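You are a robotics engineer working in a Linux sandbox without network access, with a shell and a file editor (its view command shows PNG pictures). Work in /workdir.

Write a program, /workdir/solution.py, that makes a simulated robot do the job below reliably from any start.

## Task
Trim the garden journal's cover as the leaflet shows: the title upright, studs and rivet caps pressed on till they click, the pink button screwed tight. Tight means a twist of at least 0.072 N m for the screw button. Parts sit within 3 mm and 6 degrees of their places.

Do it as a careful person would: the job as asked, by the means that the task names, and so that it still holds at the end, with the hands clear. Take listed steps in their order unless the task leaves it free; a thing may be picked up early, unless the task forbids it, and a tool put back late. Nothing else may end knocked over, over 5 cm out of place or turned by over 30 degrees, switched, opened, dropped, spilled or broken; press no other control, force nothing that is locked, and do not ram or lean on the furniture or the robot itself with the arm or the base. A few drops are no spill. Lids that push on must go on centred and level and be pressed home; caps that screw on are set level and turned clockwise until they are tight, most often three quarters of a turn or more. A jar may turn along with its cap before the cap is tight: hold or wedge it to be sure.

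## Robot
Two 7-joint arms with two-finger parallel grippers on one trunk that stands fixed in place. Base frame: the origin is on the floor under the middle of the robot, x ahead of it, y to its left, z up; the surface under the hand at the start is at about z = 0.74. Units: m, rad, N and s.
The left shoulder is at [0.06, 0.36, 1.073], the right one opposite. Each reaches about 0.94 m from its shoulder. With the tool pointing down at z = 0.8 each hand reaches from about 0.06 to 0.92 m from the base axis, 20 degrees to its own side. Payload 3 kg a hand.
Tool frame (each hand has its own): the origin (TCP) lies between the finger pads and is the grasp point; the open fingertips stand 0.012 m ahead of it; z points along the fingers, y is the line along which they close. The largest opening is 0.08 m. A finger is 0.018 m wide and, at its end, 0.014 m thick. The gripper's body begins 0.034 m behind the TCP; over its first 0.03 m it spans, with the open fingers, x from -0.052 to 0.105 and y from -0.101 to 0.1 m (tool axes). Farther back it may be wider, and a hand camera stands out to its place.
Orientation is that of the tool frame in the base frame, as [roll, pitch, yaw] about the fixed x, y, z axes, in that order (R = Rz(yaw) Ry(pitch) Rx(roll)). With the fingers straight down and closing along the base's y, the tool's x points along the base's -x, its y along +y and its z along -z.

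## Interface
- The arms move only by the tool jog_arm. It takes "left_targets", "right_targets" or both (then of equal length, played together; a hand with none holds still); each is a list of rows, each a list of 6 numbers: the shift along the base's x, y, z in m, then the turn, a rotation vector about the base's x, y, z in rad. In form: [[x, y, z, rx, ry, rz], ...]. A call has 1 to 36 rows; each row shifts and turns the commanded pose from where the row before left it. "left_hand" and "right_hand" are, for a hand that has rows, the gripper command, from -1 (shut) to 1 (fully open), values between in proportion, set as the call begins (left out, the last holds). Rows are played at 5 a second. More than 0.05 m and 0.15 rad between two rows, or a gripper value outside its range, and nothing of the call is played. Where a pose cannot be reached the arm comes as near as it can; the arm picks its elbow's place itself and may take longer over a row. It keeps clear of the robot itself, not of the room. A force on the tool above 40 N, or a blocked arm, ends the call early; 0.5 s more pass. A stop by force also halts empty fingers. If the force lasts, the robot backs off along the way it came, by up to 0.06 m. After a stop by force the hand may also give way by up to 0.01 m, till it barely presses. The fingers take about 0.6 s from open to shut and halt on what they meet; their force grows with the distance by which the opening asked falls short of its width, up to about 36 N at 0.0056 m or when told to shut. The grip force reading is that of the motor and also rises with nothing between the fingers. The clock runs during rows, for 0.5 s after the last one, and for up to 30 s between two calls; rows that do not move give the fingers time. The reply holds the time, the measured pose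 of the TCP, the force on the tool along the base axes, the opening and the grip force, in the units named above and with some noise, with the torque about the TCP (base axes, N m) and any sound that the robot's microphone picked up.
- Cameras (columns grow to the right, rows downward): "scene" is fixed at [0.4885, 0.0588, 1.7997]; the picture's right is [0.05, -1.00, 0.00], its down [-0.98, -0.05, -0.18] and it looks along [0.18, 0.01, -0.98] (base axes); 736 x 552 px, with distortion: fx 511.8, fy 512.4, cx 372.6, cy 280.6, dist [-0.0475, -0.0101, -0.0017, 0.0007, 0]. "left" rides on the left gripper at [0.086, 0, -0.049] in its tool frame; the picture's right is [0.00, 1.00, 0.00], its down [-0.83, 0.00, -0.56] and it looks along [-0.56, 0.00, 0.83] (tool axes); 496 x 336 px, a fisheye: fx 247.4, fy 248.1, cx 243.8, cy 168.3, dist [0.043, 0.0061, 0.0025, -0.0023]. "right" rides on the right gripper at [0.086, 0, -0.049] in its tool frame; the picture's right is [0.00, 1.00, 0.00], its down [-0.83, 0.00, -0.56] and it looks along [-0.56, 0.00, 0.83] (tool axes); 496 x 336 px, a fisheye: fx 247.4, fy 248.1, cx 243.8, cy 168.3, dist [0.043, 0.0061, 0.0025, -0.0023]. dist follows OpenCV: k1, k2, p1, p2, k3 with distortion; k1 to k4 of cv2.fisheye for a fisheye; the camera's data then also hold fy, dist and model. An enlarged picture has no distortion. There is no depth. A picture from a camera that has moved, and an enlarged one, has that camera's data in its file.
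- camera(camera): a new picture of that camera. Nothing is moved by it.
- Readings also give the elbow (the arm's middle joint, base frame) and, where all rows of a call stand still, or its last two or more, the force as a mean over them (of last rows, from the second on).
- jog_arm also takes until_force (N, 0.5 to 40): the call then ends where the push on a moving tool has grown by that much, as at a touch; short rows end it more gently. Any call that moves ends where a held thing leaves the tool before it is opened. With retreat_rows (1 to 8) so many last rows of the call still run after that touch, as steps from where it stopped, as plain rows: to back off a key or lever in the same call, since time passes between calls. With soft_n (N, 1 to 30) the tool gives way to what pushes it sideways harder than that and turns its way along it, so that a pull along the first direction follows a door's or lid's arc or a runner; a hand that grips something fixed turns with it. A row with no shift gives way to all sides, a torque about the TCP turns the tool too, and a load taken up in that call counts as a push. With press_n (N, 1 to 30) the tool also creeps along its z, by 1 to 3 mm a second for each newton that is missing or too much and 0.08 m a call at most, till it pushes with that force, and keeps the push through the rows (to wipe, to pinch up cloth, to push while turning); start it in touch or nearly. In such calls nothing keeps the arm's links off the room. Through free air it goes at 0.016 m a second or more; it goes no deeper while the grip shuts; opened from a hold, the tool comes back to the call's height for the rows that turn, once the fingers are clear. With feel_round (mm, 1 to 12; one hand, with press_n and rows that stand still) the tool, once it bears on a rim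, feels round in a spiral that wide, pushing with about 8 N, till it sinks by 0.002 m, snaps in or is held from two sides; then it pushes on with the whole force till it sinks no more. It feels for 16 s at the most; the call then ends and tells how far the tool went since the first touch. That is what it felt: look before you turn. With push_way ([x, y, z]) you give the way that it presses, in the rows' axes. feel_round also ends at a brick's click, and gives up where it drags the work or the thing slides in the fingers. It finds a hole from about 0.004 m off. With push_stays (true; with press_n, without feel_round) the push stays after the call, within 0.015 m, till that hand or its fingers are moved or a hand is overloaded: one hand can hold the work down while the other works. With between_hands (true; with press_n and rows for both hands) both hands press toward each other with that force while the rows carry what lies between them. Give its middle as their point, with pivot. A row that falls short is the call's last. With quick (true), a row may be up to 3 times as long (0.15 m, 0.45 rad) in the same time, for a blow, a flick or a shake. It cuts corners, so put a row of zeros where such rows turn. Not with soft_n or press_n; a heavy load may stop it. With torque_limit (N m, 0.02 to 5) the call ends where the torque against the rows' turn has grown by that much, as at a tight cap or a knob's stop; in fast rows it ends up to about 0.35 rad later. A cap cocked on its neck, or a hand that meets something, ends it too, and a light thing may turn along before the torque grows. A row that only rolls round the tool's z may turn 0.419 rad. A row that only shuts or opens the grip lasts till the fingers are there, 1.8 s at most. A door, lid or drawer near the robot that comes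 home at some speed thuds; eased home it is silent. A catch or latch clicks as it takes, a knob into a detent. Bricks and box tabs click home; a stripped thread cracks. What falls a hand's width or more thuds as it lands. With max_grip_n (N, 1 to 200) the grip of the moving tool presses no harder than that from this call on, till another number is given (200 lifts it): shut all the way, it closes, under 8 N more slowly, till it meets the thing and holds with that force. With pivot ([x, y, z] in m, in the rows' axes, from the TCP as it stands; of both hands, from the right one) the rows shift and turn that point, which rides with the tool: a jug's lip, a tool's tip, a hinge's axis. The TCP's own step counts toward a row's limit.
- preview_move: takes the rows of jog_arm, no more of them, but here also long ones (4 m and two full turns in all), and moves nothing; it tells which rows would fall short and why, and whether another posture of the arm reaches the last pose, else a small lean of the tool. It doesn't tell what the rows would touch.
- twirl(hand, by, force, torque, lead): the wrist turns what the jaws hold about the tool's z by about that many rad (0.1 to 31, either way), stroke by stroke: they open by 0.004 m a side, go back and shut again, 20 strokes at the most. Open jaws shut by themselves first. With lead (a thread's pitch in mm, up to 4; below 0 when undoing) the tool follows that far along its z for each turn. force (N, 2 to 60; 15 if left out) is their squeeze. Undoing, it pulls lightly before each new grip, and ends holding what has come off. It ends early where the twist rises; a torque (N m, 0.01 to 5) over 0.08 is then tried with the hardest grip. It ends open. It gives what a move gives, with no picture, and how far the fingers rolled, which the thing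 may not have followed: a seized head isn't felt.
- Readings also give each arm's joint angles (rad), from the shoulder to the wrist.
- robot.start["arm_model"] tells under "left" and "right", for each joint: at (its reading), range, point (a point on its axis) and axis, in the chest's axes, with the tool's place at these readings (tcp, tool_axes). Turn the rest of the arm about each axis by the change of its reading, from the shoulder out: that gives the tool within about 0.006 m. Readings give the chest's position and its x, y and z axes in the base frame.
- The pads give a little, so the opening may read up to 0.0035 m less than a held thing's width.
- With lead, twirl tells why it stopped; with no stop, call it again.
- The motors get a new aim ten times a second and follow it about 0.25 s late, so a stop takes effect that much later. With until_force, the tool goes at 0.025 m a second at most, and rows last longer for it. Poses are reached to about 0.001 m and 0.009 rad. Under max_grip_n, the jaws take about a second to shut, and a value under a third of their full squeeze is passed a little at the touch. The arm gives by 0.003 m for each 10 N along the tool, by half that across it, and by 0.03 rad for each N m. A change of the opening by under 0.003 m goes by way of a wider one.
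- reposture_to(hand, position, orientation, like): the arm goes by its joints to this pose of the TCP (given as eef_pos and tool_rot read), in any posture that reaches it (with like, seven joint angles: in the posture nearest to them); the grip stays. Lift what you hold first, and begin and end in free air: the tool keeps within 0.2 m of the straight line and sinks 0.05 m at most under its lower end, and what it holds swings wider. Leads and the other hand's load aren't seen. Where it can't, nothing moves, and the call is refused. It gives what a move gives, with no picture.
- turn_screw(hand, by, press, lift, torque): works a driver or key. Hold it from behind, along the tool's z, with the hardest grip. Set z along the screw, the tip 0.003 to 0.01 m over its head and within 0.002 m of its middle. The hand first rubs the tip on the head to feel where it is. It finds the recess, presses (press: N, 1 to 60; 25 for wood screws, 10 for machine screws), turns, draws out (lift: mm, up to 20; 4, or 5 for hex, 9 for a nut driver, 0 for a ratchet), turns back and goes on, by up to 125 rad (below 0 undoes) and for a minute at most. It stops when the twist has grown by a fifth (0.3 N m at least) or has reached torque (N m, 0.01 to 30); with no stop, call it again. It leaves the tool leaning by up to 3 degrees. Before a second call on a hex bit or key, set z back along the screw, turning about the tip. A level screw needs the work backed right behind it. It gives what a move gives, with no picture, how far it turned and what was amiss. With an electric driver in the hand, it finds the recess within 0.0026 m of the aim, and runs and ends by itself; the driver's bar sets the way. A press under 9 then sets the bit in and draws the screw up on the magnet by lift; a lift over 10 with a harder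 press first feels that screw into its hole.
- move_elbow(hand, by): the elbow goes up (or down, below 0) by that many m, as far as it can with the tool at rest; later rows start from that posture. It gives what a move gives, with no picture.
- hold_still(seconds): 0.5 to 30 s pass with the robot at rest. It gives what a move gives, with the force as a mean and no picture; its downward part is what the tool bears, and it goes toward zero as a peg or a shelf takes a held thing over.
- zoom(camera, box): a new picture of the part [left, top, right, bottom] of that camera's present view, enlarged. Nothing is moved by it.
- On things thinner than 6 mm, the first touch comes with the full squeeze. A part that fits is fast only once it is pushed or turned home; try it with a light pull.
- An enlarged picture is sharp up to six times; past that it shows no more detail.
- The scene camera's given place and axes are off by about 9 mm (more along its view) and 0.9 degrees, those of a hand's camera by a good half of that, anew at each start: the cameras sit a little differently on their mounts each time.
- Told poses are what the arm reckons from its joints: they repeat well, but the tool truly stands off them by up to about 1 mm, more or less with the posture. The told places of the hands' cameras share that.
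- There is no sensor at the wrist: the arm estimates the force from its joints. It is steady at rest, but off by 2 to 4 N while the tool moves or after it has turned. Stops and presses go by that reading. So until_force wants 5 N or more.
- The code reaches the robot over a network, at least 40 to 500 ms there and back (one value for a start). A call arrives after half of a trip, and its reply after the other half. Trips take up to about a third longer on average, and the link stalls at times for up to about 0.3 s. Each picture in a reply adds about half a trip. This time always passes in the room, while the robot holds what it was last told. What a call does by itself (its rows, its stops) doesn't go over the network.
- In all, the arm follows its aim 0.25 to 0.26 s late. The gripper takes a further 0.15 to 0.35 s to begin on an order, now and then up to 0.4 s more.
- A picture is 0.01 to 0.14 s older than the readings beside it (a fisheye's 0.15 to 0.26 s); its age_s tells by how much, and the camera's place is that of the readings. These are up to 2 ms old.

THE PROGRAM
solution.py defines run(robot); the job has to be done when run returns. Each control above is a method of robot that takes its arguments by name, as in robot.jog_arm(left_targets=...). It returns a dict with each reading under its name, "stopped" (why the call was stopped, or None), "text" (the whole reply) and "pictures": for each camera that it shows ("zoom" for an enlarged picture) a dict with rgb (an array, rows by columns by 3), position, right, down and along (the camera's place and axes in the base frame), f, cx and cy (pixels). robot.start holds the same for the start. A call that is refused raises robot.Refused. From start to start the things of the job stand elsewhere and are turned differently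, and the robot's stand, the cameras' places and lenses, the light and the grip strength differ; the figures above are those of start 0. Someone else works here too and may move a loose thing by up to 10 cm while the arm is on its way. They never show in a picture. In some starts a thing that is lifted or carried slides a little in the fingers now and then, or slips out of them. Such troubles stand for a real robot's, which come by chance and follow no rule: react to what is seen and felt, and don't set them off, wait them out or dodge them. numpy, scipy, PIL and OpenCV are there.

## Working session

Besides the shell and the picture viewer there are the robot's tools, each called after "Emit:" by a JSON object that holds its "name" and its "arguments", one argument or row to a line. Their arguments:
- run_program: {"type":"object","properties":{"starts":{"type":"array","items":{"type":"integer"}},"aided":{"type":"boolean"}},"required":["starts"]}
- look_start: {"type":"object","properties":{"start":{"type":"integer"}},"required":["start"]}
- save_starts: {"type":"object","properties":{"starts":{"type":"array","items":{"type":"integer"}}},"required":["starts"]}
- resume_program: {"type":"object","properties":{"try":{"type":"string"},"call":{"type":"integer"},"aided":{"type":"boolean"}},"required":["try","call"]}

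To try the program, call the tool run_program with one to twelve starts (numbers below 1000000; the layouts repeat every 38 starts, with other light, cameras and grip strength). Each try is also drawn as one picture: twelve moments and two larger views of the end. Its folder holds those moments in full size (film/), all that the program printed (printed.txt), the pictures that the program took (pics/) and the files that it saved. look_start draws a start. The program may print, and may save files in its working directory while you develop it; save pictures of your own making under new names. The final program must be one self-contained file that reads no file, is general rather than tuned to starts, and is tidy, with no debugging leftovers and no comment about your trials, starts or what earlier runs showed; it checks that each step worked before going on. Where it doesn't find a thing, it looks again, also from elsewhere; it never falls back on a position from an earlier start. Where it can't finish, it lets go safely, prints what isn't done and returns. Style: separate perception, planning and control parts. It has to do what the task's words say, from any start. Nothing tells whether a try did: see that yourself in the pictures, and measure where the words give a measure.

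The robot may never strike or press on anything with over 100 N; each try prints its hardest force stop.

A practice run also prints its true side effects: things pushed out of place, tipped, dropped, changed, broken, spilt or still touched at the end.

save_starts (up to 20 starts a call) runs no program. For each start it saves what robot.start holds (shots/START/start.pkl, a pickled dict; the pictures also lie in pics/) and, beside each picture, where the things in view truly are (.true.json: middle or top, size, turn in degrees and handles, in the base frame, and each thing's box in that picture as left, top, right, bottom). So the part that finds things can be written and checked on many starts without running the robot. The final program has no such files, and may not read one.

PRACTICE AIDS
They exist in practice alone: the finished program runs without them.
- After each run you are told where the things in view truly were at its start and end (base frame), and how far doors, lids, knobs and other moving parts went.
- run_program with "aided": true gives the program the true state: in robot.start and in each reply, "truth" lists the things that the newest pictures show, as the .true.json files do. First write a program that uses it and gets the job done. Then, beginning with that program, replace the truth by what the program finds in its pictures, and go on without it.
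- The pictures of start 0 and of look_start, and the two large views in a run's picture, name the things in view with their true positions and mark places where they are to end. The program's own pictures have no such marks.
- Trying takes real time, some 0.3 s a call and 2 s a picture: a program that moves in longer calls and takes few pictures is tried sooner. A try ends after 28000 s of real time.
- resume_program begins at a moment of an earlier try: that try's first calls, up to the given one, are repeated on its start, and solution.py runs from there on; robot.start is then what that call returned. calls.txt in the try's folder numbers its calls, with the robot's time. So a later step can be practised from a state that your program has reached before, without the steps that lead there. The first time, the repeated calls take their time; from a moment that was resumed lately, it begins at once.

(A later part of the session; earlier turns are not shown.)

```bash
cd /workdir; cat src/22_journal.py src/24_scene.py
```

```text
# ---------------------------------------------------------------- the journal and the calibration

def finger_seams(opening):
    """Points and directions (tool frame) on the sharp borders of the dark finger pads."""
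    lines = [((9, 9.41, -4.5), (9, 9.41, 7)), ((8, 8.37, -5.2), (-8, 8.37, -5.2)),
             ((-9, 1, -5.14), (-9, 7, -5.29)), ((8, 1, 10.43), (8, 8, 10.6))]
    points = np.concatenate([np.linspace(a, b, 10) for a, b in lines]) * MM + [0, opening / 2, 0]
    directions = np.repeat([unit(np.subtract(b, a)) for a, b in lines], 10, axis=0)
    return np.r_[points, points * [1, -1, 1]], np.r_[directions, directions * [1, -1, 1]]


def mount_on_fingers(view):
    """Find the fingers in a view. Returns a function: how far (px) a camera mount puts them off."""
    points, directions = finger_seams(view.opening)
    given = view.camera.given_mount
    _, normals = view.trace(points, directions, given)
    shifts = np.concatenate([grid(15 * MM, 1 * MM, given.axes[:, 0], given.axes[:, 1]) + depth * unit(given.at)
                             for depth in np.arange(-18, 19, 2) * MM])
    strength = edge_strength(view.slopes(3.0), view.project(points[::2] + shifts[:, None], given), normals[::2])
    mount = given.moved(-shifts[np.mean(strength / (strength + 0.3), axis=1).argmax()])
    for sigma, reach in ((2.0, 8), (1.0, 4), (1.0, 3)):
        pixels, normals = view.trace(points, directions, mount)
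        gaps, strength = nearest_edges(view.slopes(sigma), pixels, normals, reach)

        def misfit(trial, seen=pixels + gaps[:, None] * normals, normals=normals, found=strength > FAINT_EDGE):
            return np.sum((view.project(points, trial) - seen) * normals, axis=1)[found]

        step = least_squares(lambda x: np.r_[misfit(mount.moved(x[:3], x[3:])), x[3:] / (0.5 * DEG)],
                             np.zeros(6), loss="soft_l1", x_scale=MM).x
        mount = mount.moved(step[:3], step[3:])
    return misfit if np.sum(np.abs(misfit(mount)) < 1.5) > 0.6 * len(points) else None


def green_mask(view):
    colour = view.colour
    return (colour[..., 2] > 0.3) & (colour[..., 1] < 0.05) & (view.clear > 0)


def brass_marks(view, journal):
    """The middles and areas of the small brass-coloured patches on the cover."""
    scale = view.scale_at(journal.at)
    brass = blur(0.75 * view.tones[..., 1] + 0.5 * view.tones[..., 2], max(0.6, 0.15 * MM * scale))
    green = green_mask(view)
    if green.sum() < 500:
        return np.zeros((0, 2)), np.zeros(0)
    brass -= np.median(brass[green])
    patches = ndimage.binary_fill_holes(brass > 0.22) & ~ndimage.binary_opening(green & (brass < 0.15), iterations=3)
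    labels, count = ndimage.label(patches)
    inner = ndimage.binary_erosion(patches)
    weights = np.where(inner, 1, np.clip((brass - 0.1) / 0.3, 0, 1))
    labels = ndimage.grey_dilation(labels, size=3)
    numbers = np.arange(1, count + 1)
    middles = np.array(ndimage.center_of_mass(weights, labels, numbers)).reshape(-1, 2)[:, ::-1]
    return middles, np.array(ndimage.sum(weights, labels, numbers))


def post_image(view, journal, name):
    """The middle and the area of a bare post's silhouette."""
    corners = view.project(journal.outward(POST_SHAPES[name].corners + post_foot(name)))
    moments = cv2.moments(cv2.convexHull(corners.astype(np.float32)))
    area = max(moments["m00"], 1e-6)
    return np.array([moments["m10"], moments["m01"]]) / area, area


def post_middle(name):
    return post_foot(name) + UP * POST_SHAPES[name].height / 2


def match_posts(view, journal, names, reach):
    """The pixels at which the named bare posts' middles are seen, if within `reach` of their places."""
    marks, areas = brass_marks(view, journal)
    scale = view.scale_at(journal.at)
    offers = {}
    for name in names:
        middle, area = post_image(view, journal, name)
        alike = (areas > 0.6 * area) & (areas < 1.9 * area) & (np.linalg.norm(marks - middle, axis=1) < reach * scale)
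        if alike.any() and view.shows(journal.outward(POST_SHAPES[name].corners[::6] + post_foot(name))).all():
            offers[name] = marks[alike] - middle
    best = {}
    for common in [offset for offsets in offers.values() for offset in offsets]:
        nearest = {name: offsets[np.linalg.norm(offsets - common, axis=1).argmin()] for name, offsets in offers.items()}
        agreeing = {name: offset for name, offset in nearest.items()
                    if np.linalg.norm(offset - common) < 0.3 * reach * scale}
        if len(agreeing) > len(best):
            best = agreeing
    return {name: view.project(journal.outward(post_middle(name))) + offset for name, offset in best.items()}


def post_misfit(view, journal, seen, camera_pose=None):
    places = journal.outward(np.reshape([post_middle(name) for name in seen], (-1, 3)))
    return (view.project(places, camera_pose) - np.reshape(list(seen.values()), (-1, 2))).ravel()


def find_journal(views, table):
    """The journal's rough pose, from the view that shows most of its green cover and red spine."""
    best, least_error = None, 30 * MM
    for view in views:
        labels, count = ndimage.label(ndimage.binary_opening(green_mask(view), iterations=2))
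        if not count:
            continue
        cover = labels == 1 + np.bincount(labels.ravel())[1:].argmax()
        places = view.on_plane(np.argwhere(cover)[:, ::-1], table + COVER_HEIGHT)
        middle, size, angle = cv2.minAreaRect(places[:, :2].astype(np.float32))
        error = abs(max(size) - COVER_SIZE[0]) + abs(min(size) - (COVER_SIZE[1] - 10 * MM))
        if error < least_error:
            yaw = (angle + (0 if size[0] > size[1] else 90)) * DEG
            both = [Pose.level([*middle, table + COVER_HEIGHT], yaw + half) for half in (0, np.pi)]
            spine = box_corners(range(-80, 81, 20), (74, 76, 78), (0,)) * MM
            redness = [np.median(sample(view.colour, view.project(pose.outward(spine)))[:, 1]) for pose in both]
            best, least_error = both[int(np.argmax(redness))] @ Pose.level([-COVER_MIDDLE[0], MM, 0]), error
    return best


def refine_journal(view, journal, names, reach, freedom):
    """Move the journal's pose onto the posts in one view; `freedom` is for x, y, z and yaw."""
    seen = match_posts(view, journal, names, reach)
    noise = max(0.3, 0.08 * MM * view.scale_at(journal.at))

    def residuals(x):
        return np.r_[post_misfit(view, journal.moved(x[:3], x[3] * UP), seen) / noise, x / freedom]

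    x = least_squares(residuals, np.zeros(4), loss="soft_l1", f_scale=2, x_scale=MM).x
    return journal.moved(x[:3], x[3] * UP), list(seen)


def calibrate(finger_view, journal_views, journal):
    """Set the camera's true mount and return the journal's pose as this arm reckons it, or None."""
    camera = finger_view.camera
    finger_misfit = mount_on_fingers(finger_view)
    if finger_misfit is None:
        return None
    given = camera.given_mount
    camera.mount = given.moved(least_squares(lambda x: finger_misfit(given.moved(x)), np.zeros(3), x_scale=MM).x)
    middle = Pose.level([COVER_MIDDLE[0], -MM, 0])
    guesses = [journal, journal @ middle @ Pose.level(np.zeros(3), np.pi) @ middle.inverse()]
    loose = np.array([10 * MM, 10 * MM, 5 * MM, 3 * DEG])
    journal, _ = max((refine_journal(view, guess, POSTS, 15 * MM, loose) for guess in guesses for view in journal_views),
                     key=lambda result: len(result[1]))
    seen = [match_posts(view, journal, POSTS, 7 * MM) for view in journal_views]
    if sum(len(posts) >= 6 for posts in seen) < 2:
        return None

    def post_residuals(x):
        mount, placed = given.moved(x[:3], x[3:6]), journal.moved(x[6:9], x[9] * UP)
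        return np.concatenate([post_misfit(view, placed, posts, view.tool.moved(slack) @ mount)
                               for view, posts, slack in zip(journal_views, seen, x[10:].reshape(-1, 3))])

    def residuals(x):
        return np.r_[finger_misfit(given.moved(x[:3], x[3:6])) / 1.5, post_residuals(x) / 0.25,
                     x[3:6] / DEG, x[10:] / (0.3 * MM)]

    x = least_squares(residuals, np.zeros(10 + 3 * len(seen)), loss="soft_l1", x_scale=MM).x
    if np.median(np.abs(post_residuals(x))) > 0.5:
        return None
    camera.mount = given.moved(x[:3], x[3:6])
    return journal.moved(x[6:9], x[9] * UP)


# ---------------------------------------------------------------- what is known of the table

WORK_AREA = np.array([[0.32, -0.62], [1.02, 0.66]])
LEAFLET_WIDTH = 0.42
LEAFLET_LEAN = 27 * DEG


@dataclass(eq=False)
class Thing:
    """A loose part or a holder."""
    kind: Kind
    pose: Pose
    score: float = 1.0

    @property
    def middle(self):
        return self.pose.outward(self.kind.middle)

    @property
    def corners(self):
        return self.pose.outward(self.kind.shape.corners)

    def spans(self, point):
        """Whether a point lies over or under the thing."""
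        hull = cv2.convexHull((self.corners[:, :2] / MM).astype(np.float32))
        return cv2.pointPolygonTest(hull, tuple(point[:2] / MM), False) >= 0


class Relief:
    """The height of whatever stands on the table, on a grid."""
    CELL = 2 * MM
    CORNER = np.array([0.1, -0.85])
    SIZE = np.array([560, 850])

    def __init__(self, table):
        self.heights = np.full(self.SIZE[::-1], table, np.float32)

    def add(self, corners):
        """Raise the relief under a solid to that solid's top."""
        hull = cv2.convexHull(np.round(16 * (corners[:, :2] - self.CORNER) / self.CELL).astype(np.int32))
        solid = cv2.fillConvexPoly(np.zeros_like(self.heights), hull, float(corners[:, 2].max()), shift=4)
        np.maximum(self.heights, solid, out=self.heights)

    @cached_property
    def near(self):
        """With a margin for the fingers."""
        return cv2.dilate(self.heights, cv2.getStructuringElement(cv2.MORPH_ELLIPSE, (3, 3)))

    @cached_property
    def wide(self):
        """With a margin for the rest of the hand."""
        return cv2.dilate(self.heights, cv2.getStructuringElement(cv2.MORPH_ELLIPSE, (9, 9))) + 3 * MM

    def under(self, points, heights=None):
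        cells = np.clip(np.round((points[..., :2] - self.CORNER) / self.CELL), 0, self.SIZE - 1).astype(int)
        return (self.heights if heights is None else heights)[cells[..., 1], cells[..., 0]]

    def hides(self, point, eye):
        """Whether something blocks the line of sight from an eye to a point."""
        ray = np.linspace(point, eye, 100)
        return np.any(self.under(ray) > np.maximum(ray[:, 2], self.under(point)) + 2 * MM)


@dataclass
class Scene:
    journal: Pose
    leaflet: list = field(default_factory=list)     # as solids
    things: list = field(default_factory=list)
    fitted: list = field(default_factory=list)      # the places that hold their parts

    @property
    def table(self):
        return self.journal.at[2] - COVER_HEIGHT

    @property
    def bare_posts(self):
        taken = {name for place in self.fitted for name in place.posts}
        return [name for name in POSTS if name not in taken and not ("key" in taken and "key" in name)]

    def all_of(self, *kinds):
        return [thing for thing in self.things if thing.kind in kinds]

    def forget(self, thing):
        self.things = [other for other in self.things if other is not thing]

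    def note(self, thing):
        """Add a thing in place of any earlier sighting of it."""
        same_within = 0.8 * thing.kind.width if thing.kind in (CAP, STUD) else np.inf
        for other in self.all_of(thing.kind):
            if flat_distance(other.middle, thing.middle) < same_within:
                self.forget(other)
        self.things.append(thing)

    def relief(self, things=None, pick=None, place=None):
        """The relief with the given things or all, less the part to be picked and the posts to be used."""
        relief = Relief(self.table)
        book_and_cradle = [(COVER_SIZE / MM + 1, 0), ((229, 173), -14), ((278, 26), -32)]
        for size, top in book_and_cradle:
            relief.add(self.journal.outward(lifted(rectangle(*size), top) * MM + COVER_MIDDLE))
        for name in set(POSTS) - set(place.posts if place else ()):
            relief.add(self.journal.outward(POST_SHAPES[name].corners + post_foot(name)))
        for done in self.fitted:
            relief.add((self.journal @ done.pose).outward(done.kind.shape.corners))
        for solid in self.leaflet:
            relief.add(solid)
        for thing in self.things if things is None else things:
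            if thing.kind in HOLDERS and not (pick and thing.spans(pick.middle)):
                relief.add(lifted(thing.corners[:, :2], self.table + PEG_TOP))
            elif thing is not pick:
                relief.add(thing.corners)
        return relief

    def scan(self, views, kind, heights=None):
        """Note the things of a kind that the views show, at their usual height above the table or near these."""
        slack = 0 if heights is None else 4 * MM
        relief = self.relief([holder for holder in self.all_of(*HOLDERS) if holder.kind is not kind])
        taken = [(self.journal @ place.pose).at for place in self.fitted if place.kind is kind]
        found = [thing for height in heights or [PEG_SHOULDER if kind in PLATES else 0] for view in views
                 for thing in spot(view, kind, self.table + height, slack, relief)
                 if all(flat_distance(thing.middle, at) > 0.7 * kind.width for at in taken)]
        for thing in sorted(found, key=lambda thing: thing.score):
            self.note(thing)
        return [thing for thing in found if thing in self.things]


# ---------------------------------------------------------------- finding things

def likeness(view, colour, spread=(0.6, 0.11, 0.2)):
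    """For each pixel, from 0 to 1, how like the given colour it is."""
    off = (view.colour - np.float32(colour)) / np.float32(spread)
    return np.exp(-0.5 * np.einsum("ijk,ijk->ij", off, off)) * view.clear


def bare_table(view):
    return likeness(view, (0, 0, 0), (1.5, 0.09, 0.12))


def level_grid(low, high, z, cell):
    """Points of a level plane, in rows along x."""
    xs, ys = np.meshgrid(*(np.arange(a, max(b, a + cell), cell) for a, b in zip(low, high)))
    return np.dstack([xs, ys, np.full(xs.shape, z)])


def find_leaflet(views, table):
    """The standing leaflet, as a flight of steps that covers its slope."""
    cell = 4 * MM
    places = level_grid((0.72, -0.5), (1.1, 0.7), table, cell)
    paper = np.any([sample(likeness(view, PAPER, (0.5, 0.06, 0.08)), view.project(places)) > 0.5 for view in views], 0)
    bare = np.any([sample(bare_table(view), view.project(places)) > 0.6 for view in views], 0)
    labels, count = ndimage.label(ndimage.binary_closing(ndimage.binary_opening(paper & ~bare, iterations=4),
                                                         iterations=6))
    if not count:
        return []
    sheet = places[labels == 1 + np.bincount(labels.ravel())[1:].argmax()][:, :2]
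    if np.ptp(sheet[:, 1]) < LEAFLET_WIDTH / 3:
        return []
    yaws = np.arange(-25, 25, 0.5) * DEG
    depths = sheet @ np.array([np.cos(yaws), np.sin(yaws)])
    frame = Pose.level(table * UP, yaws[np.sum(depths < depths.min(axis=0) + 3 * cell, axis=0).argmax()])
    local = frame.inward(lifted(sheet, 0))
    front = local[:, 0].min() - cell
    low, high = np.percentile(local[local[:, 0] < front + 30 * MM, 1], [0, 100])
    ends = (min(low, high - LEAFLET_WIDTH) - cell, max(high, low + LEAFLET_WIDTH) + cell)
    return [frame.outward(box_corners((front + (top - 10 * MM) * np.tan(LEAFLET_LEAN), front + 0.2), ends, (top,)))
            for top in np.arange(10, 271, 10) * MM]


def stencil(shape, yaw, cell):
    """A filter that takes the mean over a shape's face, less the mean over a band round it."""
    half, fine = int(shape.radius / cell) + 4, 4
    image = np.zeros((fine * (2 * half + 1),) * 2, np.float32)
    loops = [loop @ turn(yaw * UP)[:2, :2].T / cell + half + 0.5 for loop in shape.loops]
    cv2.fillPoly(image, [np.round(fine * loop - 0.5).astype(np.int32) for loop in loops], 1)
    inside = cv2.resize(image, None, fx=1 / fine, fy=1 / fine, interpolation=cv2.INTER_AREA)
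    band = cv2.dilate(inside, cv2.getStructuringElement(cv2.MORPH_ELLIPSE, (7, 7))) - cv2.dilate(inside, None)
    return inside / inside.sum() - band / band.sum()


def spot(view, kind, level, slack, relief):
    """The things of a kind that a view shows with their undersides at `level`, where the relief bears that out."""
    shape = kind.shape
    cell = max(1.5 * MM, kind.width / 20)
    bearing = np.abs(relief.heights - level) < 11 * MM
    ground = relief.CORNER + relief.CELL * np.argwhere(bearing)[:, ::-1]
    if not len(ground):
        return []
    border = view.on_plane(np.array([[0, 0], [0, 1], [1, 0], [1, 1]]) * view.rgb.shape[1::-1], level)[:, :2]
    low = np.max([area.min(axis=0) for area in (WORK_AREA, ground, border)], axis=0)
    high = np.min([area.max(axis=0) for area in (WORK_AREA, ground, border)], axis=0)
    if np.any(high <= low):
        return []
    margin = shape.radius + 4 * cell
    places = level_grid(low - margin, high + margin, level + shape.face_height, cell)
    chart = sample(blur(likeness(view, kind.colour), 0.4 * cell * view.scale_at(places.mean(axis=(0, 1)))),
                   view.project(places))
    turns = max(1, round(kind.symmetry * shape.radius / (4 * cell)))
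    yaws = np.arange(turns) * kind.symmetry / turns
    contrasts = np.dstack([cv2.filter2D(chart, -1, stencil(shape, yaw, cell), borderType=cv2.BORDER_CONSTANT)
                           for yaw in yaws])
    contrast = contrasts.max(axis=-1) * np.all((places[..., :2] >= low) & (places[..., :2] <= high), axis=-1)
    peaks = np.argwhere((contrast == ndimage.maximum_filter(contrast, int(kind.width / cell))) & (contrast > 0.25))
    peaks = [peak for peak in map(tuple, peaks)
             if relief.under(places[peak], bearing) and not relief.hides(places[peak], view.pose.at)]
    found = []
    for peak in sorted(peaks, key=lambda peak: -contrast[peak])[:8 if kind.is_knob else 3]:
        guesses = [Pose.level([*places[peak][:2], level], yaws[contrasts[peak].argmax()] + share * kind.symmetry / turns)
                   for share in (np.linspace(-1, 1, 9) if kind.symmetry else [0])]
        start = best_start(view, shape, guesses, grid(2 * cell, cell / 2), cell / 3)
        tilt = slack / shape.radius
        fit = fit_edges([view], shape, start, [cell + slack, cell + slack, slack, tilt, tilt, 3 * DEG], cell + slack / 2)
        if fit.in_view > 0.6 and fit.support > (0.7 if kind.is_knob else 0.55):
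            found.append(Thing(kind, fit.pose, contrast[peak] * fit.support))
    return found


# ---------------------------------------------------------------- measuring a part closely

def title_ink(view, pose):
    """How much ink a card has along the baseline of its title, and at the height of the tall letters."""
    strips = [box_corners(np.arange(-14, 14, 0.2), side * np.arange(2.6, 4.3, 0.4), (3,)) * MM for side in (-1, 1)]
    lightness = [sample(view.tones, view.project(pose.outward(strip)))[:, 0] for strip in strips]
    return [np.percentile(strip, 75) - strip.mean() for strip in lightness]


def about_middle(kind, pose, rotation):
    """A part's pose, turned about its middle by a rotation vector of the outer frame."""
    middle = Pose.level(kind.middle)
    return (pose @ middle).moved(0, rotation) @ middle.inverse()


def attitudes(kind, pose):
    """The poses that a part seen from afar may really have, the likeliest first."""
    if kind.is_knob:
        upright = Pose.level(pose.outward(kind.middle) - kind.middle)
        tipped = [np.zeros(3), (0, np.pi, 0), *lifted(circle(np.pi / 2, corners=12), 0)]
        return [about_middle(kind, upright, rotation) for rotation in tipped]
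    if kind is KEY:
        return [pose, pose @ Pose.level([53 * MM, 0, 0], np.pi)]
    return [pose]


def measure(views, thing, slack):
    """Fit a part on close views from different sides. `slack` is the doubt about its height."""
    kind = thing.kind
    freedom = [3 * MM + slack, 3 * MM + slack, slack, *[slack / kind.shape.radius / 2] * 2, 5 * DEG]
    best = None
    for guess in attitudes(kind, thing.pose):
        guess = best_start(views[0], kind.shape, [guess], grid(3 * MM, 0.5 * MM), 0.4 * MM)
        sight = unit(guess.at - views[0].pose.at)
        guess = best_start(views[-1], kind.shape, [guess], np.linspace(-3, 3, 25)[:, None] * slack * sight, 0.4 * MM)
        fit = fit_edges(views, kind.shape, guess, freedom)
        if best is None or fit.support > best.support + 0.03:
            best = fit
    if best.support < 0.5 or best.in_view < 0.4:
        return None
    if kind is CARD:
        baseline, top = title_ink(views[0], best.pose)
        if top > baseline:
            return Thing(kind, best.pose @ Pose.level(np.zeros(3), np.pi), best.support)
    return Thing(kind, best.pose, best.support)


def measure_in_hand(view, kind, held):
    """A held part's pose in the tool frame, or None. It may have slid down, turned or dipped since `held`."""
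    expected = view.tool @ held
    closing = view.tool.axes[:, 1]
    across = unit(np.cross(closing, UP))
    spins = np.arange(-15, 16, 3) * DEG if kind in (KEY, ROSETTE) else [0]
    dips = [0] if kind.is_knob else np.arange(-15, 16, 3) * DEG
    guesses = [about_middle(kind, expected, spin * expected.axes[:, 2] + dip * closing)
               for spin, dip in product(spins, dips)]
    shifts = np.array([down * -UP + aside * across for down, aside in product(np.arange(-1.5, 7, 0.5), range(-3, 4))])
    start = best_start(view, kind.shape, guesses, shifts * MM, 0.4 * MM)
    loose = 1 if kind.is_knob else 4
    fit = fit_edges([view], kind.shape, start, [0.4 * MM * loose, 0.2 * MM, 2 * MM, DEG, 2 * DEG * loose, 8 * DEG],
                    MM, expected, np.c_[across, np.cross(UP, across), UP])
    return view.tool.inverse() @ fit.pose if fit.support > 0.45 else None
```

```bash
cd /workdir; cat src/30_plan.py src/40_control.py
```

```text
# ======================================================================================
# Planning
# ======================================================================================

DOWN = np.diag([-1.0, 1.0, -1.0])                # fingers down, camera on the robot's side
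PAD_MIDDLE = np.array([0, 0, 3.5]) * MM
PAD_HALF_WIDTH = 9 * MM
FINGER_GAP = 0.7 * MM                            # the least room under the fingertips
CARRY_HEIGHT = 56 * MM                           # of the TCP above the cover
THREADED = 4.5 * MM                              # a plate is let go at least this far down its post
RELAY_COST = 4.0                                 # in the units of Reach.cost: 1 is like 10 degrees of lean


def tool_axes(yaw, lean=0.0, roll=0.0):
    """A positive lean, about the line of closing, raises the camera."""
    return turn(yaw * UP) @ DOWN @ Rotation.from_euler("YX", [lean, roll]).as_matrix()


def tilt_of(axes):
    """The level rotation vector that takes a downward tool to the tool's direction."""
    return unit(np.array([axes[1, 2], -axes[0, 2], 0])) * np.arccos(np.clip(-axes[2, 2], -1, 1))


@lru_cache(maxsize=64)
def hand_points(opening):
    """Points of the fingers, and of the rest of the hand, in the tool frame."""
    def filled(step, *spans):
        return box_corners(*(np.linspace(a, b, 2 + int(abs(b - a) / step)) for a, b in spans)) * MM

    finger = np.r_[filled(4, (-9, 9), (0, 14), (-5, 12)), filled(6, (-10, 10), (14, 21), (-14, -22)),
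                   filled(6, (-11, 11), (14, 26), (-22, -34))] + [0, opening / 2, 0]
    body = np.r_[filled(13, (-24, 24), (-102, 102), (-34, -45)), filled(13, (-32, 32), (-102, 102), (-45, -57)),
                 filled(13, (-52, -30), (-17, 17), (-45, -80)), filled(13, (30, 110), (-15, 15), (-47, -82)),
                 np.concatenate([lifted(circle(52, corners=20), z) for z in range(-250, -100, 20)]) * MM]
    return np.r_[finger, finger * [1, -1, 1]], body


def headroom(tool, opening, relief):
    """How far the hand could sink before it meets the relief."""
    fingers, body = (tool.outward(points) for points in hand_points(round(opening, 3)))
    return min(np.min(fingers[:, 2] - relief.under(fingers, relief.near)),
               np.min(body[:, 2] - relief.under(body, relief.wide)))


class Reach:
    """Which poses one arm's tool can take, and how comfortably."""
    FULL_STRETCH = 0.7175                        # from shoulder to wrist
    WRIST_TO_TOOL, WRIST_OFFSET = 0.207, 0.088
    TWIST_RANGE = 2.75                           # of the last joint, either way
    CROSSING = 0.24                              # how far the hand may go to the other arm's side

    def __init__(self, shoulder):
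        self.shoulder = np.array(shoulder)
        self.side = np.sign(shoulder[1])

    def heading(self, point):
        return float(np.arctan2(point[1] - self.shoulder[1], point[0] - self.shoulder[0]))

    def easy_yaw(self, point):
        """The tool's yaw with the last joint in the middle of its range."""
        return self.heading(point) - 0.79 * self.side

    def yaw(self, tool):
        """The tool's yaw, within half a turn of the easy one."""
        raw = Pose(tool.at, turn(-tilt_of(tool.axes)) @ tool.axes @ DOWN).yaw
        return self.easy_yaw(tool.at) + wrap(raw - self.easy_yaw(tool.at))

    def stretch(self, tool):
        way = tool.at - self.WRIST_TO_TOOL * tool.axes[:, 2] - self.shoulder
        along = way @ tool.axes[:, 2]
        return float(np.hypot(along, np.sqrt(way @ way - along ** 2) - self.WRIST_OFFSET))

    def cost(self, tool):
        """0 for an easy pose, more for an awkward one, infinite for one that the arm cannot take."""
        stretch = self.stretch(tool)
        if not 0.26 < stretch < self.FULL_STRETCH or self.side * tool.at[1] < -self.CROSSING:
            return np.inf
        twist = abs(self.yaw(tool) - self.easy_yaw(tool.at))
        if twist > self.TWIST_RANGE:
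            return np.inf
        return max(0, stretch - 0.69) / 0.015 + 0.1 * twist ** 2 + 3 * max(0, -self.side * tool.at[1])

    def drawn_in(self, tool, relief, opening=FULL_OPENING):
        """The nearest pose toward the shoulder, or above it, that is within reach and in free air."""
        inward = unit((self.shoulder - tool.at) * [1, 1, 0])
        for _ in range(100):
            if self.stretch(tool) > self.FULL_STRETCH:
                tool = tool.moved(4 * MM * inward)
            elif headroom(tool, opening, relief) < 6 * MM:
                tool = tool.moved(3 * MM * (inward + UP))
            else:
                break
        return tool

    def path(self, start, goal, relief, opening):
        """Poses from one pose in free air to another, with the last joint kept in its range."""
        ends = np.array([[*pose.at, *tilt_of(pose.axes), self.yaw(pose)] for pose in (start, goal)])
        change = ends[1] - ends[0]
        count = int(max(np.linalg.norm(change[:3]) / 0.035, np.linalg.norm(change[3:]) / 0.13)) + 1
        return [self.drawn_in(Pose(way[:3], turn(way[3:6]) @ tool_axes(way[6])), relief, opening)
                for way in np.linspace(*ends, count + 1)[1:-1]] + [goal]


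# ---------------------------------------------------------------- where to look from

def viewpoint(reach, mount, point, relief, yaw, lean, distance):
    """A tool pose with the camera aimed at a point, as nearly as the arm's reach and the relief allow."""
    axes = tool_axes(yaw, lean)
    return reach.drawn_in(Pose(point - axes @ mount.outward(distance * UP), axes), relief)


def close_viewpoints(reach, mount, point, relief, yaw, height):
    """Tool poses at about a height, and near a yaw, that see a point freely from different sides."""
    sights = []
    for lean, swing in product((0, 20 * DEG, 35 * DEG), (0, 50, -50, 100, -100, 150, -150, 200, -200, 250, -250)):
        if abs(yaw + swing * DEG - reach.easy_yaw(point)) > reach.TWIST_RANGE - 0.1:
            continue
        axes = tool_axes(yaw + swing * DEG, lean)
        distance = (point[2] - height - axes[2] @ mount.at) / (axes[2] @ mount.axes[:, 2])
        tool = viewpoint(reach, mount, point, relief, yaw + swing * DEG, lean, max(distance, 0.15))
        eye = tool @ mount
        sight = unit(point - eye.at)
        if (sight @ eye.axes[:, 2] > np.cos(18 * DEG) and not relief.hides(point - 8 * MM * UP, eye.at)
                and all(sight @ other < np.cos(18 * DEG) for other in sights)):
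            sights.append(sight)
            yield tool


# ---------------------------------------------------------------- how to grip and where to let go

@dataclass
class Grip:
    """A pose at which the fingers close on a part, or open from it."""
    cost: float
    tool: Pose
    opening: float


def cheapest(grips):
    return min((grip for grip in grips if grip and grip.cost < np.inf), key=lambda grip: grip.cost, default=None)


def grip_frame(part):
    """The part's pose; for a round one turned about its axis so that y is level and x points downhill."""
    if part.kind.symmetry:
        return part.pose
    if part.pose.tilt < 6 * DEG and part.kind.is_knob:
        return Pose.level(part.middle - part.kind.middle)
    axis = part.pose.axes[:, 2]
    return Pose(part.pose.at, turn(np.arctan2(axis[1], axis[0]) * UP) @ turn([0, part.pose.tilt, 0]))


def grips(reach, part, relief):
    """The best grip on a part for each way that it can lie in the hand, the cheapest first."""
    kind = part.kind
    point = part.pose.outward(UP * min(kind.shape.height / 2, 4.5 * MM))
    gap = 1.5 * MM if kind.is_knob else FINGER_GAP
    yaw_step = {0: 10, 30: 30}.get(round(kind.symmetry / DEG), 180)
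    ways = {}
    for yaw, lean, roll in product(range(0, 360, yaw_step), range(-180, 180, 5), [0] if kind.is_knob else [0, -4, 4]):
        if abs(abs(lean) * DEG - part.pose.tilt) > 50 * DEG:
            continue
        axes = part.pose.axes @ tool_axes(yaw * DEG, lean * DEG, roll * DEG)
        deepest = Pose(point + 2 * MM * UP - axes @ PAD_MIDDLE, axes)
        if axes[2, 2] > -np.cos(51 * DEG) or abs(axes[2, 1]) > 0.35 or reach.stretch(deepest) > 0.725:
            continue
        for play, crowding in ((14 * MM, 0), (6 * MM, 1)):
            room = min(headroom(deepest, kind.width + extra, relief) for extra in (0, play))
            tool = deepest.moved(max(0, gap - room) * UP)
            on_pad = tool.inward(point)
            hold = min(FINGERTIP - on_pad[2], PAD_HALF_WIDTH - abs(on_pad[0]))
            if hold > 0.2 * MM:
                cost = reach.cost(tool) + abs(lean) / 10 + abs(roll) / 3 + max(0, 5 - hold / MM) / 2 + crowding
                way = (lean, roll, yaw % (round(kind.symmetry / DEG) or 1))
                ways.setdefault(way, []).append(Grip(cost, tool, kind.width + play))
    return sorted(filter(None, map(cheapest, ways.values())), key=lambda grip: grip.cost)


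def release(reach, kind, tool, relief, fall):
    """Letting go at a tool pose, or as little above it as the relief allows if that is less than `fall`."""
    cost = reach.cost(tool)
    if cost == np.inf:
        return None
    options = []
    for play, crowding in ((10 * MM, 0), (5 * MM, 0.7)):
        short = max(0, FINGER_GAP - min(headroom(tool, kind.width + extra, relief) for extra in (0, play)))
        if short <= fall:
            options.append(Grip(cost + crowding + 0.2 * short / MM, tool.moved(short * UP), kind.width + play))
    return cheapest(options)


def placing(reach, place, held, journal, relief, near=None):
    """How to put a held part in its place. Of equal ways, the one nearest to the pose `near`."""
    kind = place.kind
    fall = 0.4 * MM if kind.is_knob else place.rise - THREADED
    options = []
    for spin in np.arange(0, 2 * np.pi - DEG, kind.symmetry or 10 * DEG):
        tool = journal @ place.pose @ Pose.level(np.zeros(3), spin) @ held.inverse()
        option = release(reach, kind, tool, relief, fall) if tool.axes[2, 2] < -np.cos(31 * DEG) else None
        if option and near:
            option.cost += abs(reach.yaw(tool) - reach.yaw(near)) / (30 * DEG)
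        options.append(option)
    return cheapest(options)


def best_grip(reach, part, places, scene):
    """The grip that brings a part to one of its places most easily, directly or by way of the table."""
    reliefs = [scene.relief(pick=part, place=place) for place in places]
    best = None
    for grip in grips(reach, part, scene.relief(pick=part)):
        if best and grip.cost >= best.cost:
            break
        held = grip.tool.inverse() @ part.pose
        direct = cheapest(placing(reach, place, held, scene.journal, relief) for place, relief in zip(places, reliefs))
        best = cheapest([best, replace(grip, cost=grip.cost + (direct.cost if direct else RELAY_COST))])
    return best


def free_spots(scene, kind, near):
    """Spots on the bare table that both arms reach, the roomiest and nearest first."""
    relief = scene.relief()
    room = cv2.distanceTransform((relief.heights < scene.table + MM).astype(np.uint8), cv2.DIST_L2, 5) * relief.CELL
    spots = level_grid((0.42, -0.16), (0.67, 0.17), scene.table, 0.02).reshape(-1, 3)
    spare = np.minimum(relief.under(spots, room) - kind.shape.radius, 75 * MM)
    return spots[np.argsort(np.linalg.norm(spots - near, axis=1) + np.abs(spots[:, 1]) - 10 * spare)]


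def setting_down(reach, kind, held, spot_on_table, relief, yaw):
    """How to put a held part on the table as nearly upright, and as near to a yaw, as the hand can."""
    options = []
    for tool_yaw, lean in product(range(0, 360, 20), range(-30, 51, 5)):
        turned = Pose(np.zeros(3), tool_axes(tool_yaw * DEG, lean * DEG))
        part = Thing(kind, turned @ held)
        tool = turned.moved(spot_on_table - [*part.middle[:2], part.corners[:, 2].min()])
        option = release(reach, kind, tool, relief, 10 * MM)
        if option:
            option.cost += part.pose.tilt / DEG + (2 * abs(wrap(part.pose.yaw - yaw, kind.symmetry or 1e-6)))
        options.append(option)
    return cheapest(options)


# ======================================================================================
# Control
# ======================================================================================

STILL = [0.0] * 6
TOUCH = 7.0                                      # N: the push that ends a guarded move


class Setback(Exception):
    """A step did not go as planned."""


class Arm:
    """One arm with its gripper and camera."""

    def __init__(self, robot, side):
        self.robot, self.side = robot, side
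        self.clicks = 0
        self.take(robot.start)
        self.camera = Camera(robot.start["pictures"][side], self.tool)
        chest = Pose(np.array(robot.start["chest position"]), np.transpose(robot.start["chest axes"]))
        self.reach = Reach(chest.outward(robot.start["arm_model"][side]["point"][0]))

    def take(self, reply):
        """Keep the readings of a reply, and count the clicks that it reports."""
        if f"{self.side}_eef_pos" in reply:
            self.tool = Pose(np.array(reply[f"{self.side}_eef_pos"]),
                             Rotation.from_euler("xyz", reply[f"{self.side}_tool_rot"]).as_matrix())
            self.opening = reply[f"{self.side}_opening"]
        sounds = [line for line in (reply.get("text") or "").splitlines() if line.startswith("heard")]
        self.clicks += any("snap" in line or "click" in line for line in sounds)
        return reply

    def jog(self, rows, opening=None, **options):
        """Play rows. Returns why the motion ended early, or None."""
        if opening is not None:
            options[f"{self.side}_hand"] = float(np.clip(2 * opening / FULL_OPENING - 1, -1, 1))
        for first in range(0, len(rows), 36):
            options[f"{self.side}_targets"] = [[float(value) for value in row] for row in rows[first:first + 36]]
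            stopped = self.take(self.robot.jog_arm(**options))["stopped"]
            if stopped:
                return stopped
        return None

    def follow(self, poses, stride=45 * MM, **options):
        """Go through the poses in straight lines and come to rest. The arm's aim moves in whole mm."""
        rows, last = [], self.tool
        for pose in poses:
            shift, rotation = np.round(pose.at - last.at, 3), turn_between(last.axes, pose.axes)
            count = int(max(np.linalg.norm(shift) / stride, np.linalg.norm(rotation) / 0.145)) + 1
            rows += [np.r_[shift, rotation] / count] * count
            last = last.moved(shift, rotation)
        return self.jog(rows + [STILL] * 2, **options)

    def move(self, *poses, **options):
        """Go through free air."""
        stopped = self.follow(poses, **options)
        if stopped:
            raise Setback(stopped)

    def settle(self, goal):
        """Go to a nearby pose as exactly as the arm can."""
        for _ in range(3):
            if (np.abs(goal.at - self.tool.at).max() < 0.6 * MM
                    and np.linalg.norm(turn_between(self.tool.axes, goal.axes)) < 0.6 * DEG):
                return
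            self.move(goal, stride=15 * MM)
        if np.linalg.norm(goal.at - self.tool.at) > 2 * MM:
            raise Setback("the arm does not reach the pose")

    def feel_to(self, height, stride=3 * MM, force=TOUCH):
        """Go straight up or down to a height, or till the tool meets something. Returns the way left."""
        self.follow([self.tool.moved((height - self.tool.at[2]) * UP)], stride, until_force=force)
        return abs(self.tool.at[2] - height)

    def press(self, force, **options):
        """Push straight down."""
        return self.jog([STILL] * 8, press_n=force, push_way=[0, 0, -1], **options)

    def open(self, opening):
        self.jog([STILL] * 4, opening)

    def twirl(self, angle, torque):
        """Turn what stands between the fingers as a screw. Returns whether it reached the torque."""
        reply = self.take(self.robot.twirl(hand=self.side, by=angle, torque=torque, lead=float(np.copysign(0.7, angle))))
        return "rose to the torque" in (reply["stopped"] or "")

    def holds(self, kind):
        return abs(self.opening - (kind.width - MM)) < 3 * MM

    def look(self, point=None, radius=np.inf, load=()):
        """A view of what lies within a radius of a point, or the widest view that there is."""
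        target = self.camera.mount.outward(UP) if point is None else self.tool.inward(point)
        box = self.camera.box_round(target, max(0.17, np.arctan2(radius, np.linalg.norm(target - self.camera.mount.at))))
        reply = self.take(self.robot.zoom(camera=self.side, box=box))
        return View(reply["pictures"]["zoom"], self.camera, self.tool, self.opening, load)
```

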